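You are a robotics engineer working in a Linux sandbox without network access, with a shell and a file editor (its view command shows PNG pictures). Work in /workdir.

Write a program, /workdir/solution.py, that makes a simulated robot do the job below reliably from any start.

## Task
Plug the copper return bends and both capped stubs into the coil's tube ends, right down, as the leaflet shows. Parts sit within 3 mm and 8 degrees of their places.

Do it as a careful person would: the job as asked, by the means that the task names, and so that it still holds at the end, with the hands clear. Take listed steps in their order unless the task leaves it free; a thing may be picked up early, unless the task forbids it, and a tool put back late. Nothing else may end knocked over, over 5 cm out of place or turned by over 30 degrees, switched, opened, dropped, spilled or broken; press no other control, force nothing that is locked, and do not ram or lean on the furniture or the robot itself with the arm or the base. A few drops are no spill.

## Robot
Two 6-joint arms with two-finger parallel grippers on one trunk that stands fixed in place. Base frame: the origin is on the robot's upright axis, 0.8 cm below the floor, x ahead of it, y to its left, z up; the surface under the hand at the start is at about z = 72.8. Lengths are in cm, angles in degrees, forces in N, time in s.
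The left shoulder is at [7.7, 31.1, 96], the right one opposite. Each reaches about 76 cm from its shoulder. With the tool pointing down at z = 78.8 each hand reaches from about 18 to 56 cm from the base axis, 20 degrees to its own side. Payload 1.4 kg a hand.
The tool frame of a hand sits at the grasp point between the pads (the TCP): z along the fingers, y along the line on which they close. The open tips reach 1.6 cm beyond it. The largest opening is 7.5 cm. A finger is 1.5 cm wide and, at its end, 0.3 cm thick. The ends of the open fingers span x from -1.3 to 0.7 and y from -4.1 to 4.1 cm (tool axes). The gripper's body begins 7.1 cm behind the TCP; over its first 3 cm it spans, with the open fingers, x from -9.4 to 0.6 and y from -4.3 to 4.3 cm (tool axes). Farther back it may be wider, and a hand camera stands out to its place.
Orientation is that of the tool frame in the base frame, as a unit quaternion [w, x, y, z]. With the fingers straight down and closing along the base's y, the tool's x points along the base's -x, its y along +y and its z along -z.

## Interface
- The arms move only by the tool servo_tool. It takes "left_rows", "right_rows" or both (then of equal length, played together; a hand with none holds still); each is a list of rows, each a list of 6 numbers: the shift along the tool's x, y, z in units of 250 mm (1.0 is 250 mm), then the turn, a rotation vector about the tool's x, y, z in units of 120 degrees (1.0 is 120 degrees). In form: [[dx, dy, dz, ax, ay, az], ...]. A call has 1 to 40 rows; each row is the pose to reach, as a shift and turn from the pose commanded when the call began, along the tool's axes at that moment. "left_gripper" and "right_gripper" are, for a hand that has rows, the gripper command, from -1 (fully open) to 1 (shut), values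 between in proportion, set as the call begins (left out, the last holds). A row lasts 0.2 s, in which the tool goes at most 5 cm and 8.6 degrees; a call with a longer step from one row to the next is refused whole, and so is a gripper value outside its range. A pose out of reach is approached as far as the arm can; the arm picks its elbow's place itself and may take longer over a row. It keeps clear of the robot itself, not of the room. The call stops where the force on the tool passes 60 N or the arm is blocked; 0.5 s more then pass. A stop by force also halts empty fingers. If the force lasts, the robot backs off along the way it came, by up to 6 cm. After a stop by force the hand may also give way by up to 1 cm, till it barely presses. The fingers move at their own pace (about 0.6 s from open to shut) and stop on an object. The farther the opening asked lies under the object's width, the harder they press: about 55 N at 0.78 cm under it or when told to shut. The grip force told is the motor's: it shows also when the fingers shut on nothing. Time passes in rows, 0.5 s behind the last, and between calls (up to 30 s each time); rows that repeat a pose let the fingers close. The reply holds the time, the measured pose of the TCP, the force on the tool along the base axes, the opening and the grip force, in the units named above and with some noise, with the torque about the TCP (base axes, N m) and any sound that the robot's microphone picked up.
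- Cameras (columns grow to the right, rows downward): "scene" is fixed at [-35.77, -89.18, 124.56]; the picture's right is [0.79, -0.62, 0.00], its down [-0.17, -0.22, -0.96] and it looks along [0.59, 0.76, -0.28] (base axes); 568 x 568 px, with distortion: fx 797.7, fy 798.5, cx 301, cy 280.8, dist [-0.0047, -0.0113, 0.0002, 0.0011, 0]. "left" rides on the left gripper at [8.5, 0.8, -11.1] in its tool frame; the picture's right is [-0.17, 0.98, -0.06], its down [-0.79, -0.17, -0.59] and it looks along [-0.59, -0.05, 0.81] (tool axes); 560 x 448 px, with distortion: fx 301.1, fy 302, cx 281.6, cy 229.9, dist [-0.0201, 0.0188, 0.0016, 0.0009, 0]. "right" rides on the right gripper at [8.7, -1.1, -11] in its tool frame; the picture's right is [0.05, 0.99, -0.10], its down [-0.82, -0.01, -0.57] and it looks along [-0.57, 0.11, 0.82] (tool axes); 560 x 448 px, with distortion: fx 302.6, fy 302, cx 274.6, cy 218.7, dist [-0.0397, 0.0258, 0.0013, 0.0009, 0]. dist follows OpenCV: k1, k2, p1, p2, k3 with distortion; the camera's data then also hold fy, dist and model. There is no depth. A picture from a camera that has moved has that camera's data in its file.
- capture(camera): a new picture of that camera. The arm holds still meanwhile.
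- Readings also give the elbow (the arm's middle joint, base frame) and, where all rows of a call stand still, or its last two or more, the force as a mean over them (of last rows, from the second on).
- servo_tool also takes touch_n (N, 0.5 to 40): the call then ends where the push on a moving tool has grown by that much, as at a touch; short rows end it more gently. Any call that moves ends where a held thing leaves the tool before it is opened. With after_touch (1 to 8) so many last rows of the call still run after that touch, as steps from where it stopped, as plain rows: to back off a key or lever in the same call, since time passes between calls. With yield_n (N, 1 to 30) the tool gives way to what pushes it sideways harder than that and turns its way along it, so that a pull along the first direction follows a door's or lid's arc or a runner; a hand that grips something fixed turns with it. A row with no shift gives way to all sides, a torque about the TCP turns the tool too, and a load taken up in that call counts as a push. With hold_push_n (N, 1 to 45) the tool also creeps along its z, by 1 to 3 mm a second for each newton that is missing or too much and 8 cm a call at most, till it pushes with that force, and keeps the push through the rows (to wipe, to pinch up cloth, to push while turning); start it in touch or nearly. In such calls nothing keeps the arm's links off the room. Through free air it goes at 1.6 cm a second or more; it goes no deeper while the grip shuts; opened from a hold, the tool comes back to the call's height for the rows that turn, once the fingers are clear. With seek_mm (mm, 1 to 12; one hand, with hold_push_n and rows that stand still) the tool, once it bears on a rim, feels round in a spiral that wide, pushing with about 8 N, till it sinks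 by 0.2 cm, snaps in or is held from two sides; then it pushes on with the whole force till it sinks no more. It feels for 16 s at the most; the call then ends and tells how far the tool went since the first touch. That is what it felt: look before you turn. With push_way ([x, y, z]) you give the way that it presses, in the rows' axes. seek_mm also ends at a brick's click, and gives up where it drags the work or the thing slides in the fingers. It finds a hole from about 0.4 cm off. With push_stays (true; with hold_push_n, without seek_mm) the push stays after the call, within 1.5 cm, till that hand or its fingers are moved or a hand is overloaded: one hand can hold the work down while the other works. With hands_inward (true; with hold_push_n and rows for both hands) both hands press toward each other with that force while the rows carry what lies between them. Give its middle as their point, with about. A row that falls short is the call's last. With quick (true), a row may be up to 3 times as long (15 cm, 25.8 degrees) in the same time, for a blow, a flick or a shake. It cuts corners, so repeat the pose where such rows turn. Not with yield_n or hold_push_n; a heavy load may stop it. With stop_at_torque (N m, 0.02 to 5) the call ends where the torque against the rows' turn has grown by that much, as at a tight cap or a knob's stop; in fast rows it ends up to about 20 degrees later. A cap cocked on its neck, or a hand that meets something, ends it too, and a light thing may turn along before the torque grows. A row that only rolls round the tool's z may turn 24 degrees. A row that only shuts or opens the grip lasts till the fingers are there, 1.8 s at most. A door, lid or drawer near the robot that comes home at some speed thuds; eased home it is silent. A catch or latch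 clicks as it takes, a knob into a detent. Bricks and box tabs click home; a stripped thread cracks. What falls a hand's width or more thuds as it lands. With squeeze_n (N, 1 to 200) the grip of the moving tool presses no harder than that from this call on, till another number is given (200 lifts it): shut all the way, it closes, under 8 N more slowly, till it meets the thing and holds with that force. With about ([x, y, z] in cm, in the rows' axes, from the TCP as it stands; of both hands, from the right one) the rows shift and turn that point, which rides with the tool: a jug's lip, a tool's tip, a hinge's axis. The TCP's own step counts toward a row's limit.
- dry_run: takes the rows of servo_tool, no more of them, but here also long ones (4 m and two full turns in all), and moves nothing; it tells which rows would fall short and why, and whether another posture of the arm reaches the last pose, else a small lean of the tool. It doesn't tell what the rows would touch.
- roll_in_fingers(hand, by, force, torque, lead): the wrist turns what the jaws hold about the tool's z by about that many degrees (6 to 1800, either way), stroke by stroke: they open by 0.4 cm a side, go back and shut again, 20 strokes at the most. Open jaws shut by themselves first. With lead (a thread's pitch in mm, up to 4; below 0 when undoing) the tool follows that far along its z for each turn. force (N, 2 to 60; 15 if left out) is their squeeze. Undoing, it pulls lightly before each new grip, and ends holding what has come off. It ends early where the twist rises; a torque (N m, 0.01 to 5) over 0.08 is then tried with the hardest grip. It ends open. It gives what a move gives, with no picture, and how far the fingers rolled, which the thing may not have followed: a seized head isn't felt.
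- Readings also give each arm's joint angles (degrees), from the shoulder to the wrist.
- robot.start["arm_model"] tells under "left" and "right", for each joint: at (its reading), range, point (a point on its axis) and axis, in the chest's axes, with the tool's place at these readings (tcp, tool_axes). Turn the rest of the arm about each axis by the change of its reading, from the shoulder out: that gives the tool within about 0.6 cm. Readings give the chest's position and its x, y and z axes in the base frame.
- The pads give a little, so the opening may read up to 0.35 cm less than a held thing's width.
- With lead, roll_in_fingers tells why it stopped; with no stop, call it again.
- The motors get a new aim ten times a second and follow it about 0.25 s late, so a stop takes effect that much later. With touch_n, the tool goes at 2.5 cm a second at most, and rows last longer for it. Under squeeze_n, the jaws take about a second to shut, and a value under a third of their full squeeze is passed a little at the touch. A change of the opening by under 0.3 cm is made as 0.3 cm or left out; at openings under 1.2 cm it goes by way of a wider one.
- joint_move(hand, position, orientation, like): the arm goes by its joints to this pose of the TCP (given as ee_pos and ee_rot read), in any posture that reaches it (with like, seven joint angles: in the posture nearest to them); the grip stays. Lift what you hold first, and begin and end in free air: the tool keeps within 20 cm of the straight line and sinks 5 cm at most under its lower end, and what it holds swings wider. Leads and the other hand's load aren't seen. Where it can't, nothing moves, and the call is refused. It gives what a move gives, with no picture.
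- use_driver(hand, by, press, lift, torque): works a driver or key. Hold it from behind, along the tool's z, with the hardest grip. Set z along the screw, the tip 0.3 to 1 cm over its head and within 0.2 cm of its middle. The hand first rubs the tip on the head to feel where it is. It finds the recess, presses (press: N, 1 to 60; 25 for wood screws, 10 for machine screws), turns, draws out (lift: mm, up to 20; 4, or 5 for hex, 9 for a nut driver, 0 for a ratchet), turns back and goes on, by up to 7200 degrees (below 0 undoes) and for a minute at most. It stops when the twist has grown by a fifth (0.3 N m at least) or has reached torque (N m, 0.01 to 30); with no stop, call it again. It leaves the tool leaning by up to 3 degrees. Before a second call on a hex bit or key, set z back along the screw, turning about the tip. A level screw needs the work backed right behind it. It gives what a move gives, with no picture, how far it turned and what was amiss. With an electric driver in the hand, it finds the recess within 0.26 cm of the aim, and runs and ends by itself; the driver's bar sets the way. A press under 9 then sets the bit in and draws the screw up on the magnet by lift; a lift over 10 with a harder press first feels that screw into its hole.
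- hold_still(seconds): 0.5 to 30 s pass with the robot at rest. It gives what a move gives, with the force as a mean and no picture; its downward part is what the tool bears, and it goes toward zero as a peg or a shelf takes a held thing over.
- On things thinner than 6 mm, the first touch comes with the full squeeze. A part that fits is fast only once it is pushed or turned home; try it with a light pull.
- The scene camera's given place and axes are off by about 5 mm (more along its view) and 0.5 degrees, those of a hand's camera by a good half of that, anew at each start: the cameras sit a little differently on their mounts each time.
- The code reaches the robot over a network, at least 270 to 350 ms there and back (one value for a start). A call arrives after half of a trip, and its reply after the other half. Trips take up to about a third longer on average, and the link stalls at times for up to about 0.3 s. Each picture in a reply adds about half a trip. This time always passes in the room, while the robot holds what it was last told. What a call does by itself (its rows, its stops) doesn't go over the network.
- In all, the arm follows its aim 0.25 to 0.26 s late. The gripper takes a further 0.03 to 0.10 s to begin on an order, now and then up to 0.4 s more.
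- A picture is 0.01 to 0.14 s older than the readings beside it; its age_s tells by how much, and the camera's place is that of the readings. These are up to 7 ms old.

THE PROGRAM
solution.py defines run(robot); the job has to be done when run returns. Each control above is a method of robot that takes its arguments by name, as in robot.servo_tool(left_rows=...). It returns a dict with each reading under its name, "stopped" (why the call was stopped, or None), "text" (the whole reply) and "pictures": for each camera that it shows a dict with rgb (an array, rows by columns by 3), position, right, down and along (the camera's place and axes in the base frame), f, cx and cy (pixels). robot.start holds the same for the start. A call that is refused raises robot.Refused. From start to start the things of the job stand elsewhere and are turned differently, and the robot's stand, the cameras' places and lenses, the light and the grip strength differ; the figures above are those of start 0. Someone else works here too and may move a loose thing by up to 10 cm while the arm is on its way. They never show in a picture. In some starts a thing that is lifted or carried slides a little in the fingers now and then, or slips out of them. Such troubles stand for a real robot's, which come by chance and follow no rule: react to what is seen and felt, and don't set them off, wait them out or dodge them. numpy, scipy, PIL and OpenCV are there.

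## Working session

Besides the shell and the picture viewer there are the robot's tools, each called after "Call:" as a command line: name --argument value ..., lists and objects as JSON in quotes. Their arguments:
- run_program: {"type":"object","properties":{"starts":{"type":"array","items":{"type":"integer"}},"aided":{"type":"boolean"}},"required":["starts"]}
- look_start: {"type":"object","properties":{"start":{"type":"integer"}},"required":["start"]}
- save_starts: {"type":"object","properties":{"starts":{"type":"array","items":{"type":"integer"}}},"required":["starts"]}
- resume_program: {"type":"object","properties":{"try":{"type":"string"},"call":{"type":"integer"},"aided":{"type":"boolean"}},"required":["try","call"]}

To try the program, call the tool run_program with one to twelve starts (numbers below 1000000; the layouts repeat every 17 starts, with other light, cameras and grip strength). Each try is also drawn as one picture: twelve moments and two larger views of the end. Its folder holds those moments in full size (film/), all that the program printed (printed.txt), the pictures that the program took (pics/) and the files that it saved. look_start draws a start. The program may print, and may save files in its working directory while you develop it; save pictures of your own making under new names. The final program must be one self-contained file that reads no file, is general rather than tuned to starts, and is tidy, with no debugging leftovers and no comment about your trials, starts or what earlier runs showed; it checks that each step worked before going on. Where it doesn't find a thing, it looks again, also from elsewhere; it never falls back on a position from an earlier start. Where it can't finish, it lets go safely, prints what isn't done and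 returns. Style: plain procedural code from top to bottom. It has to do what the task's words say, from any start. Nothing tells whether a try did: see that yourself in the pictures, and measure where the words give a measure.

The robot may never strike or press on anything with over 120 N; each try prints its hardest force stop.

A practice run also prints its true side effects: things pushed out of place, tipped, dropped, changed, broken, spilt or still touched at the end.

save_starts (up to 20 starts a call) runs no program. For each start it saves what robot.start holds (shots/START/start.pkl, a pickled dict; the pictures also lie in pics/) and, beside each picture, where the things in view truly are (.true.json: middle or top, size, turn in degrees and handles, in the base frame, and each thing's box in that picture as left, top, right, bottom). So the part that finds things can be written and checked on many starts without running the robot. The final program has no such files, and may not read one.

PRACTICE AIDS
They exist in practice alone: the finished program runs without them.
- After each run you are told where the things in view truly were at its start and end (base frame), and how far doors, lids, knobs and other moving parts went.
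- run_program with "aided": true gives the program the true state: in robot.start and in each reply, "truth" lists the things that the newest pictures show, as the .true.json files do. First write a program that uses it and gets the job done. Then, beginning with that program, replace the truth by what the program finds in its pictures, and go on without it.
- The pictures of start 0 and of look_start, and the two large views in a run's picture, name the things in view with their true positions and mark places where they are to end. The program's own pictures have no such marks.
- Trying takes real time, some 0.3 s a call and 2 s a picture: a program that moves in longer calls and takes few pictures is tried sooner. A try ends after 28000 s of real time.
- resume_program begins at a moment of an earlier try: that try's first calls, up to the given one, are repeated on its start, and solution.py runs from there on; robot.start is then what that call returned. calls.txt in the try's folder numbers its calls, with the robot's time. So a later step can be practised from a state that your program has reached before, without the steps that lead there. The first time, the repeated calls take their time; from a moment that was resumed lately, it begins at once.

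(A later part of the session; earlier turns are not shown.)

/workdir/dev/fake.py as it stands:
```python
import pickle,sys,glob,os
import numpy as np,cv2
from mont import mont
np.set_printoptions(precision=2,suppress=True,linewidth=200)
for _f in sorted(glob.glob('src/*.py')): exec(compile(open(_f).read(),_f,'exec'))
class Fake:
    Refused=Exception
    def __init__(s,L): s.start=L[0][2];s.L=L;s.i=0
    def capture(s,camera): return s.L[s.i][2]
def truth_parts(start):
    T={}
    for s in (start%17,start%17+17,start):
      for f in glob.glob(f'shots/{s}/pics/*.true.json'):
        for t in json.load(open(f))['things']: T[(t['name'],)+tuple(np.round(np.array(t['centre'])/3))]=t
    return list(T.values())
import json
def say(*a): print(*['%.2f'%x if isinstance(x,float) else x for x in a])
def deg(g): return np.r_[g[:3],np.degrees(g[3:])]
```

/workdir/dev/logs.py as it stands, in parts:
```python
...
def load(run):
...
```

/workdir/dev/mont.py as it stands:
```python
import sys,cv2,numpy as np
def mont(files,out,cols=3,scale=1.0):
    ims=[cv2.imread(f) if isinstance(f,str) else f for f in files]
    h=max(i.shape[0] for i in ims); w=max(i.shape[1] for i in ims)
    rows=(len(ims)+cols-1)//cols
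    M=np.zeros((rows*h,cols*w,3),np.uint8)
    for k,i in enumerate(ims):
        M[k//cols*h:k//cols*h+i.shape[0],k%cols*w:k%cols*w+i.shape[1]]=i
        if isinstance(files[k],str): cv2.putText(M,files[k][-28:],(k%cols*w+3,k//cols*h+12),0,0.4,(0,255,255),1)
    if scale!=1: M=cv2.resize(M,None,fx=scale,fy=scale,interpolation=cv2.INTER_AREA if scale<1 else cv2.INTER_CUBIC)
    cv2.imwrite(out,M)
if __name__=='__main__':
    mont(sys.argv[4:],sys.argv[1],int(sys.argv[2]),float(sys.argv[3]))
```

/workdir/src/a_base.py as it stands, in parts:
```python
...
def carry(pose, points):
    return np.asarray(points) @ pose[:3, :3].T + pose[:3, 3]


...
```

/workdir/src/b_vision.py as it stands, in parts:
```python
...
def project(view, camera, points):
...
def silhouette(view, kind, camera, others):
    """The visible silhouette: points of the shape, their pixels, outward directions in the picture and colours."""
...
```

Call:
run_program --starts '[17,7,1]' --aided true

```text
start 17: the program ran to its end; ended at 221 s after 145 calls; force stops 0; side effects: none; picture: runs/010_start17/film.png
truly, at the start (base frame, cm): return bend middle [34.7, 28.4, 75.5], turned 83.0 degrees; return bend middle [42.1, 32.6, 75.5], turned -10.0 degrees; return bend middle [44.1, 27.3, 75.5], turned 83.0 degrees; return bend middle [48.8, 26.8, 75.5], turned 84.0 degrees; return bend middle [29.9, -25.3, 74.7], turned -165.0 degrees; return bend middle [38.6, -18.5, 75.5], turned 83.0 degrees; return bend middle [43.3, -19.0, 75.5], turned 83.0 degrees; yellow capped inlet stub middle [29.5, -15.2, 77.2], turned 11.0 degrees; blue capped outlet stub middle [29.0, -19.5, 77.2], turned 61.0 degrees; evaporator coil middle [43.7, 4.1, 79.9], turned -97.0 degrees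; coil job board middle [39.0, 4.7, 73.8], turned -97.0 degrees; coil leaflet middle [58.7, -11.3, 86.1], turned -97.0 degrees; sponge middle [44.9, -39.4, 74.5]; paint brush middle [57.5, 29.1, 73.6], turned -86.0 degrees; wire brush middle [67.1, 24.5, 74.7], turned -97.0 degrees
truly, at the end (base frame, cm): return bend middle [34.7, 28.4, 75.5], turned 83.0 degrees; return bend middle [42.2, 32.6, 75.5], turned -10.0 degrees; return bend middle [44.1, 27.3, 75.5], turned 83.0 degrees; return bend middle [48.8, 26.8, 75.5], turned 84.0 degrees; return bend middle [29.9, -25.3, 74.7], turned -165.0 degrees; return bend middle [45.1, 3.8, 88.0], turned 89.0 degrees; return bend middle [43.6, -2.2, 85.3], turned 110.0 degrees; yellow capped inlet stub middle [29.5, -15.2, 77.2], turned 11.0 degrees; blue capped outlet stub middle [29.0, -19.5, 77.2], turned 61.0 degrees; sponge middle [44.9, -39.4, 74.5]; paint brush middle [57.5, 29.1, 73.6], turned -86.0 degrees; degreaser spray trigger middle [74.0, -43.6, 95.4], turned to -0.0 degrees (shut 0.0, open 20.0); degreaser spray middle [70.8, -45.4, 86.3], turned -151.0 degrees
truly, parts that move: bench scale tare button slides from 0 (shut) to 2 (open) mm: -0 at the start, -0 to -0 on the way, -0 at the end; degreaser spray trigger turns from 0 (shut) to 20 (open) degrees: -0 at the start, -0 to -0 on the way, -0 at the end
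calls 146 real 255 cpu 5

start 7: the program ran to its end; ended at 219 s after 144 calls; force stops 0; side effects: bend is still touched; bend was dropped, not set down; picture: runs/010_start7/film.png
truly, at the start (base frame, cm): return bend middle [40.3, 14.6, 75.4], turned -42.0 degrees; return bend middle [44.2, 22.4, 75.4], turned 90.0 degrees; return bend middle [48.3, 28.9, 74.5], turned 16.0 degrees; return bend middle [54.7, 29.3, 74.5], turned -26.0 degrees; return bend middle [44.0, -25.3, 75.4], turned 90.0 degrees; return bend middle [48.9, -25.3, 75.4], turned 90.0 degrees; return bend middle [53.8, -25.3, 75.4], turned 90.0 degrees; yellow capped inlet stub middle [36.2, -20.7, 77.1], turned -159.0 degrees; blue capped outlet stub middle [39.2, -27.5, 77.1], turned -22.0 degrees; evaporator coil middle [51.4, -1.5, 80.0], turned -90.0 degrees; coil job board middle [46.5, -1.5, 73.6], turned -90.0 degrees; coil leaflet middle [68.0, -15.0, 85.9], turned -90.0 degrees
truly, at the end (base frame, cm): return bend middle [40.4, 14.6, 75.4], turned -42.0 degrees; return bend middle [44.2, 22.3, 75.4], turned 90.0 degrees; return bend middle [48.3, 28.9, 74.5], turned 16.0 degrees; return bend middle [54.7, 29.3, 74.5], turned -26.0 degrees; return bend middle [44.4, -25.3, 79.9], turned 90.0 degrees; return bend middle [53.5, -9.1, 88.3], turned 76.0 degrees; yellow capped inlet stub middle [36.4, -20.7, 77.1], turned -159.0 degrees; blue capped outlet stub middle [39.4, -27.5, 77.1], turned -21.0 degrees; coil leaflet middle [68.0, -15.0, 85.9], turned -90.0 degrees; evaporator coil middle [51.5, -1.4, 80.0], turned -90.0 degrees; coil job board middle [46.6, -1.5, 73.6], turned -90.0 degrees; sponge middle [62.1, -48.1, 74.3]; degreaser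 spray middle [76.3, -46.1, 86.1], turned -65.0 degrees; long nose pliers handle middle [78.1, -4.8, 73.6], turned to -0.0 degrees (shut 0.0, open 35.0); long nose pliers middle [80.3, -6.6, 73.3], turned -87.0 degrees
truly, parts that move: thermostat dial turns from -50 (shut) to 50 (open) degrees: -50 at the start, -50 to -50 on the way, -50 at the end; long nose pliers handle turns from 0 (shut) to 35 (open) degrees: -0 at the start, -0 to -0 on the way, -0 at the end; degreaser spray trigger turns from 0 (shut) to 20 (open) degrees: -0 at the start, -0 to -0 on the way, -0 at the end; bench scale tare button slides from 0 (shut) to 2 (open) mm: -0 at the start, -0 to -0 on the way, -0 at the end
al, others)
  File "solution.py", line 661, in route
    if passable(arm, start, goal, others):
       ~~~~~~~~^^^^^^^^^^^^^^^^^^^^^^^^^^
  File "solution.py", line 638, in passable
    ends = [(tool_at(arm, q)[:3, 3], clearance(arm, q, others) - 0.3) for q in (start, goal)]
             ~~~~~~~^^^^^^^^
  File "solution.py", line 162, in tool_at
    return to_coil(arm["errors"], forward(arm, link_angles(arm, joints, play, arm["errors"]))[0])
                                               ~~~~~~~~~~~^^^^^^^^^^^^^^^^^^^^^^^^^^^^^^^^^^
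  File "solution.py", line 143, in link_angles
    pose, jacobian, points = forward(arm, joints)
                             ~~~~~~~^^^^^^^^^^^^^
  File "solution.py", line 131, in forward
    for i, change in enumerate(joints - arm["at"]):
                               ~~~~~~~^~~~~~~~~~~
TypeError: unsupported operand type(s) for -: 'NoneType' and 'float'

calls 145 real 224 cpu 6

start 1: the program ran to its end; ended at 278 s after 184 calls; force stops 0; side effects: none; picture: runs/010_start1/film.png
truly, at the start (base frame, cm): return bend middle [40.6, 4.6, 74.4], turned -58.0 degrees; return bend middle [38.5, 14.8, 74.4], turned 54.0 degrees; return bend middle [48.1, 26.5, 74.4], turned 86.0 degrees; return bend middle [52.9, 26.2, 74.4], turned 86.0 degrees; return bend middle [41.7, -27.0, 73.5], turned -2.0 degrees; return bend middle [45.1, -20.7, 74.4], turned 86.0 degrees; return bend middle [48.9, -28.2, 73.5], turned 166.0 degrees; yellow capped inlet stub middle [33.0, -20.7, 76.1], turned 67.0 degrees; blue capped outlet stub middle [32.1, -23.6, 76.1], turned 44.0 degrees; evaporator coil middle [49.0, 2.8, 78.9], turned -94.0 degrees; coil job board middle [44.2, 3.1, 72.6], turned -94.0 degrees; coil leaflet middle [64.7, -11.8, 84.9], turned -94.0 degrees; sponge middle [56.1, -45.7, 73.3]
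truly, at the end (base frame, cm): return bend middle [40.6, 4.6, 74.4], turned -58.0 degrees; return bend middle [38.5, 14.8, 74.4], turned 54.0 degrees; return bend middle [48.1, 26.5, 74.4], turned 86.0 degrees; return bend middle [52.9, 26.2, 74.4], turned 86.0 degrees; return bend middle [50.5, 3.2, 85.7], turned 86.0 degrees; return bend middle [55.9, -3.4, 73.3], turned -65.0 degrees; return bend middle [49.1, -2.6, 85.5], turned -99.0 degrees; yellow capped inlet stub middle [33.1, -20.7, 76.1], turned 67.0 degrees; blue capped outlet stub middle [32.1, -23.6, 76.1], turned 44.0 degrees; sponge middle [56.1, -45.7, 73.3]
truly, parts that move: degreaser spray trigger turns from 0 (shut) to 20 (open) degrees: -0 at the start, -0 to -0 on the way, -0 at the end
calls 185 real 322 cpu 7
```

```bash
cd /workdir && cut -c1-230 runs/010_start1/note.txt | sed 's/  */ /g' | head -64; tail -7 runs/010_start1/note.txt
```

```text
[4] learn right 0.88 484 0.05 0.05
[7] learn right 0.89 491 0.31 0.34
[10] learn right 0.89 430 0.50 0.50
[13] learn right 0.91 433 0.70 0.77
[16] learn right 0.95 446 0.97 0.98
[19] learn right 0.96 298 1.30 1.30
[22] learn right 0.91 269 1.59 1.59
[25] learn right 0.87 368 0.83 1.64
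[28] learn right 0.85 422 1.19 1.82
[31] learn right 0.89 304 1.09 1.90
[31] errors right [47. 2.53 86.02 0.16 0.22 -3.25 1.03 -0.47 -0.36 4.84 0.5 -2.66 0.06 0.04 0.28 0.71 0.89 0.61] True [-0.27 0.33 0.03]
[31] true coil [49. 2.8 85.4] -4.00 1.03
[40] PLAN (11, 12) [ -5.07 -29.47 -13.45] 0 30 toolx [-0. -0.87 -0.5 ] toolz [ 0. 0.5 -0.87]
[43] part [-0.36 -0.07 0.14 -2.24 -0.04 -1.24] 0.70 46 tool miss [-2.2 0. 3.03 2.07 1.26 1.55]
[45] part [-0.43 -0.05 0.09 -2.48 0.09 -1.62] 0.72 46 tool miss [-1.26 -0.26 1.49 0.32 0.58 0.14]
[47] part [-0.48 -0.07 0.11 -2.27 1.03 -1.48] 0.77 47 tool miss [ 0.06 0.06 0.07 -0.11 -0.87 -0.27]
[49] trimmed [ 0.01 -0.04 -0.01 -1.01 -0.65 -0.28]
[50] grip 1.08 54.40
[51] shut grip [ 0.02 0.17 0.22 -1.21 -2.25 -0.64] 0.80 25 coil False 0.00
[53] lifted grip [-0.16 0.52 0.52 -0.73 -2.93 -4.53] 0.72 29 coil False 0.00
[56] hover grip [-0.18 0.7 0.68 -1.56 -5.74 -0.49] 0.83 24 coil 0.86 213 0.55 at [-0.74 -0.6 2.79 -0.48 3.58 3.71] true [-0.83 0.27 1.88] 3
[58] near grip [-0.13 0.76 0.79 2.06 -4.37 -0.11] 0.88 25 coil 0.91 200 0.16 at [ 0.25 -0.21 2.08 -3.24 -1.69 0.4 ] true [0.1 0.92 1.1 ] 1
[58] off [ 0.11 -0.32 0. -3.24 -1.69 0.4 ]
[61] near grip [-0.12 0.76 0.8 2.12 -4.37 0.29] 0.92 24 coil 0.86 199 0.14 at [ 0.13 0.11 2.06 -2.47 -1.37 0.47] true [0.08 1.21 1. ] 1
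[61] off [ 0. 0.01 0. -2.47 -1.37 0.47]
[63] plunge grip [-0.17 0.75 0.63 5.07 -3.28 -2.39] 0.64 25 coil 0.92 189 0.20 at [ 0.17 0.09 0.61 -5.53 -1.53 -2.13] true [-0.03 1.4 -0.26] 0
[64] F 4 [0.9, 2.3, 1.7] [0.0, 0.04, 0.0] [0.09 1.54 0.99 1.3 0.55 0. ] [-0. -0.5 -0.31 -0.06 -0.02 -0. ]
[65] push grip [-0.19 0.79 0.71 6.41 -2.97 -2.7 ] 0.67 27 coil 0.93 190 0.22 at [ 0.18 -0.01 0.65 -6.85 -1.84 -2.43] true [-0.03 1.4 -0.26] 0
[66] F 8 [0.6, 0.1, 5.3] [-0.08, -0.02, 0.01] [0.04 2.67 1.96 2.59 1.06 0.11] [-0. -0.5 -0.31 -0.06 -0.02 -0. ]
[67] push grip [0.05 0.63 0.7 9.94 3.98 0.63] 0.50 22 coil 0.94 185 0.31 at [ 0.28 -0.04 0.53 -10.59 -8.65 0.84] true [-0.13 1.39 -0.46] 0
[68] F 14 [0.7, 0.9, 11.3] [-0.2, 0.09, -0.01] [0.01 4.94 3.2 4.52 1.9 0.15] [-0. -0.5 -0.3 -0.06 -0.02 -0. ]
[69] push grip [0.01 0.67 0.75 7.34 3.32 0.34] 0.46 24 coil 0.95 185 0.44 at [ 0.28 0.06 0.55 -7.98 -7.91 0.65] true [-0.13 1.39 -0.46] 0
[70] F 22 [1.9, 0.0, 21.4] [-0.27, 0.2, 0.02] [-0.05 7.62 4.67 6.86 3.02 0.29] [-0. -0.5 -0.3 -0.06 -0.02 -0. ]
[71] push grip [0.04 0.64 0.77 6.64 4.02 0.33] 0.52 27 coil 0.93 184 0.94 at [ 0.28 0.14 0.56 -7.3 -8.59 0.68] true [-0.13 1.39 -0.46] 0
[72] F 30 [1.7, 2.0, 26.9] [-0.28, 0.21, -0.03] [-0.07 10. 6.47 9.34 4.19 0.28] [-0. -0.49 -0.3 -0.05 -0.02 -0. ]
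[73] push grip [0.08 0.6 0.72 6.92 4.66 0.63] 0.50 26 coil None 0.94 at [ 0.11 0.13 -0.18 -8.01 -8.66 1.16] true [-0.13 1.39 -0.46] 0
[75] relax grip [0.08 0.66 0.76 7.56 4.72 0.48] 0.52 25 coil None 0.93 at [ 0.63 0.43 1.35 -7.37 -10.41 0.76] true [-0.13 1.39 -0.46] 0
[78] END [ 0.61 0.41 1.34 -12.02 -8.94 -0.73] 0.50 32 true [-0.13 1.39 -0.46] 0
[78] PLAN (13, 14) [ -2.19 -23.11 -12.57] 25 15 toolx [ 0.11 -0.97 -0.23] toolz [ 0.41 0.26 -0.88]
[81] part [-0.35 0.21 0.02 -0.04 0.18 2.04] 0.72 25 tool miss [-1.74 -1.3 3.02 -0.46 0.78 -2.14]
[83] part [-0.26 0.16 0.03 -0.03 0.45 2.07] 0.76 25 tool miss [-1.01 -0.62 1.57 -0.21 0.12 0.06]
[85] part [-0.2 -0.04 0.01 0. 0.19 2.08] 0.67 21 tool miss [-0.25 -0.01 -0.27 -0.19 0.56 -0.04]
[89] trimmed [ 0.05 -0.04 -0.12 -0.55 0.22 -0.2 ]
[90] grip 1.27 54.30
[91] shut grip [-0.07 -0.01 0.14 -0.55 -0.3 0.14] 0.58 12 coil False 0.00
[93] lifted grip [-0.09 -0. 0.09 1.47 -1.22 2.47] 0.67 33 coil False 0.00
[96] hover grip [-0.06 -0.05 0.05 2.24 -0.52 4.02] 0.56 32 coil 0.93 208 0.18 at [-0.07 0.32 2.78 -0.85 -0.67 2.17] true [-0.04 0.39 2.66] 2
[98] near grip [-0. 0.28 0.32 4.12 -3.46 2.76] 0.62 34 coil 0.93 171 0.08 at [-0.4 -0.51 1.61 -2.23 3.31 -0.89] true [-0.02 0. 1.2 ] 1
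[98] off [-0.48 -0.58 -0. -2.23 3.31 -0.89]
[105] near grip [-0.05 0.28 0.36 2.9 -2.26 0.63] 0.45 33 coil 0.97 178 0.13 at [ 0.25 0.16 1.6 0. 1.01 -1.96] true [0.43 0.62 1.2 ] 2
[105] off [ 0.17 0.1 -0. 0. 1.01 -1.96]
[112] near grip [ 0.06 0.15 0.32 11.57 -4.37 4.26] 0.54 35 coil 0.93 179 0.08 at [-0.15 -0.24 1.52 -9.52 3.32 3.59] true [0.24 0.6 1.1 ] 2
[112] off [-0.22 -0.29 -0. -9.52 3.32 3.59]
[117] plunge grip [ 0.16 -0.15 0.25 19.8 -6.87 9.21] 0.54 39 coil 0.96 183 0.19 at [ -0.1 -0.15 1.55 -15.57 6.21 4.57] true [0.52 0.72 1.1 ] 2
[118] F 4 [0.8, 0.6, 4.7] [-0.06, 0.07, 0.03] [-0.02 1.42 1.34 1.97 -0.55 0.32] [-0. -0.46 -0.34 -0.1 0.03 -0.02]
[119] push grip [ 0.1 -0.29 0.15 20.9 -7.68 10.03] 0.56 39 coil 0.97 182 0.22 at [ -0.06 -0.07 1.48 -16.64 7.11 5.43] true [0.52 0.72 1.1 ] 2
[120] F 8 [2.1, 0.4, 7.9] [-0.05, 0.04, 0.04] [-0.09 2.65 2.07 4.53 -1.27 0.66] [-0. -0.46 -0.34 -0.1 0.03 -0.02]
[121] push grip [ 0.1 -0.29 0.15 20.88 -7.6 10.12] 0.53 40 coil 0.97 181 0.28 at [ -0.06 -0.06 1.48 -16.61 7.07 5.51] true [0.52 0.72 1.1 ] 2
[123] relax grip [ 0.18 -0.22 0.21 20.37 -6.35 10.41] 0.54 41 coil 0.98 181 0.20 at [ -0.07 -0.11 1.52 -16.18 5.73 5.73] true [0.52 0.72 1.1 ] 2
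[126] END [ -0.15 -0.11 1.5 -15.29 9. 2.92] 0.54 56 true [0.52 0.72 1. ] 0
[126] PLAN (5, 6) [ 2.01 -30.15 -13.45] -25 15 toolx [ 0.11 -0.97 -0.23] toolz [ 0.41 0.26 -0.88]
[129] part [-0.41 0. 0.09 -0.41 0.47 0.4 ] 0.58 53 tool miss [-0.59 1.93 3.28 0.49 0.24 -0.33]
[131] part [-0.44 0.03 0.07 -0.87 0.93 -0.36] 0.64 50 tool miss [-0.44 1.01 1.64 0.89 -0.38 0.72]
[133] part [-0.46 0.08 0.14 -0.13 0.73 0.99] 0.71 42 tool miss [-0.04 0.08 -0.15 -0.29 0.37 -1.09]
[177] END [ 0.49 -0.04  2.28 -9.33  3.2  -5.41] 0.36 45 true [ 2.02  1.06 -0.65] 43
[179] park [-0.14 -0.75  0.46  1.21 -0.81  0.71] [0.27 1.79 1.02 0.92 0.87 0.67]
[180] anchor [ 0.11  0.01  0.08 -0.13  0.11 -0.01]
[181] lag [0.41 0.9  1.09 0.37 0.97 0.69]
[182] lag [-0.31 -0.87 -1.06 -0.92 -0.71 -0.69]
[183] lag [0.4  1.12 0.43 0.86 0.91 0.79]
[184] lag [-0.54 -1.11 -0.61 -1.3  -1.08 -0.81]
```

```bash
cd /workdir && cat >> dev/fake.py <<'E'
def overlay(v,things,centre=None,half=60,z=4,full=False):
    if centre is None: centre=project(v,v['camera'],carry(things[0][1],[0,0,2 if things[0][0]=='bend' else 3.5]))
    x0,y0=np.int32(centre)-half
    if full: x0=y0=0
    im=cv2.warpAffine(v['rgb'][...,::-1],np.float32([[z,0,-x0*z],[0,z,-y0*z]]),(int(560*z),int(448*z)) if full else (int(2*half*z),)*2,flags=cv2.INTER_CUBIC)
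    for k,(kind,P,*col) in enumerate(things):
        if 'hand' not in v: v['hand']=np.zeros(v['rgb'].shape[:2],np.float32)
        for p in silhouette(v,kind,inv(P)@v['camera'],0)[1]: cv2.circle(im,tuple(int(a) for a in np.round((p-[x0,y0])*z)),1,col[0] if col else (0,255,0),-1)
    return im
E
cat > dev/t14.py <<'E'
from fake import *
ims=[]
for s,idx in((1,(1,3,5,13,15,18)),(17,(1,3,5,13,15,18))):
    H=pickle.load(open(f'runs/010_start{s}/held.pkl','rb'));print(len(H))
    for i in idx:
        v,P,m=H[min(i,len(H)-1)];ims.append(overlay(v,[('bend',P)],half=55))
mont(ims,'v/a.png',4)
E
OMP_NUM_THREADS=1 python3 dev/t14.py
```

```text
32
20
```

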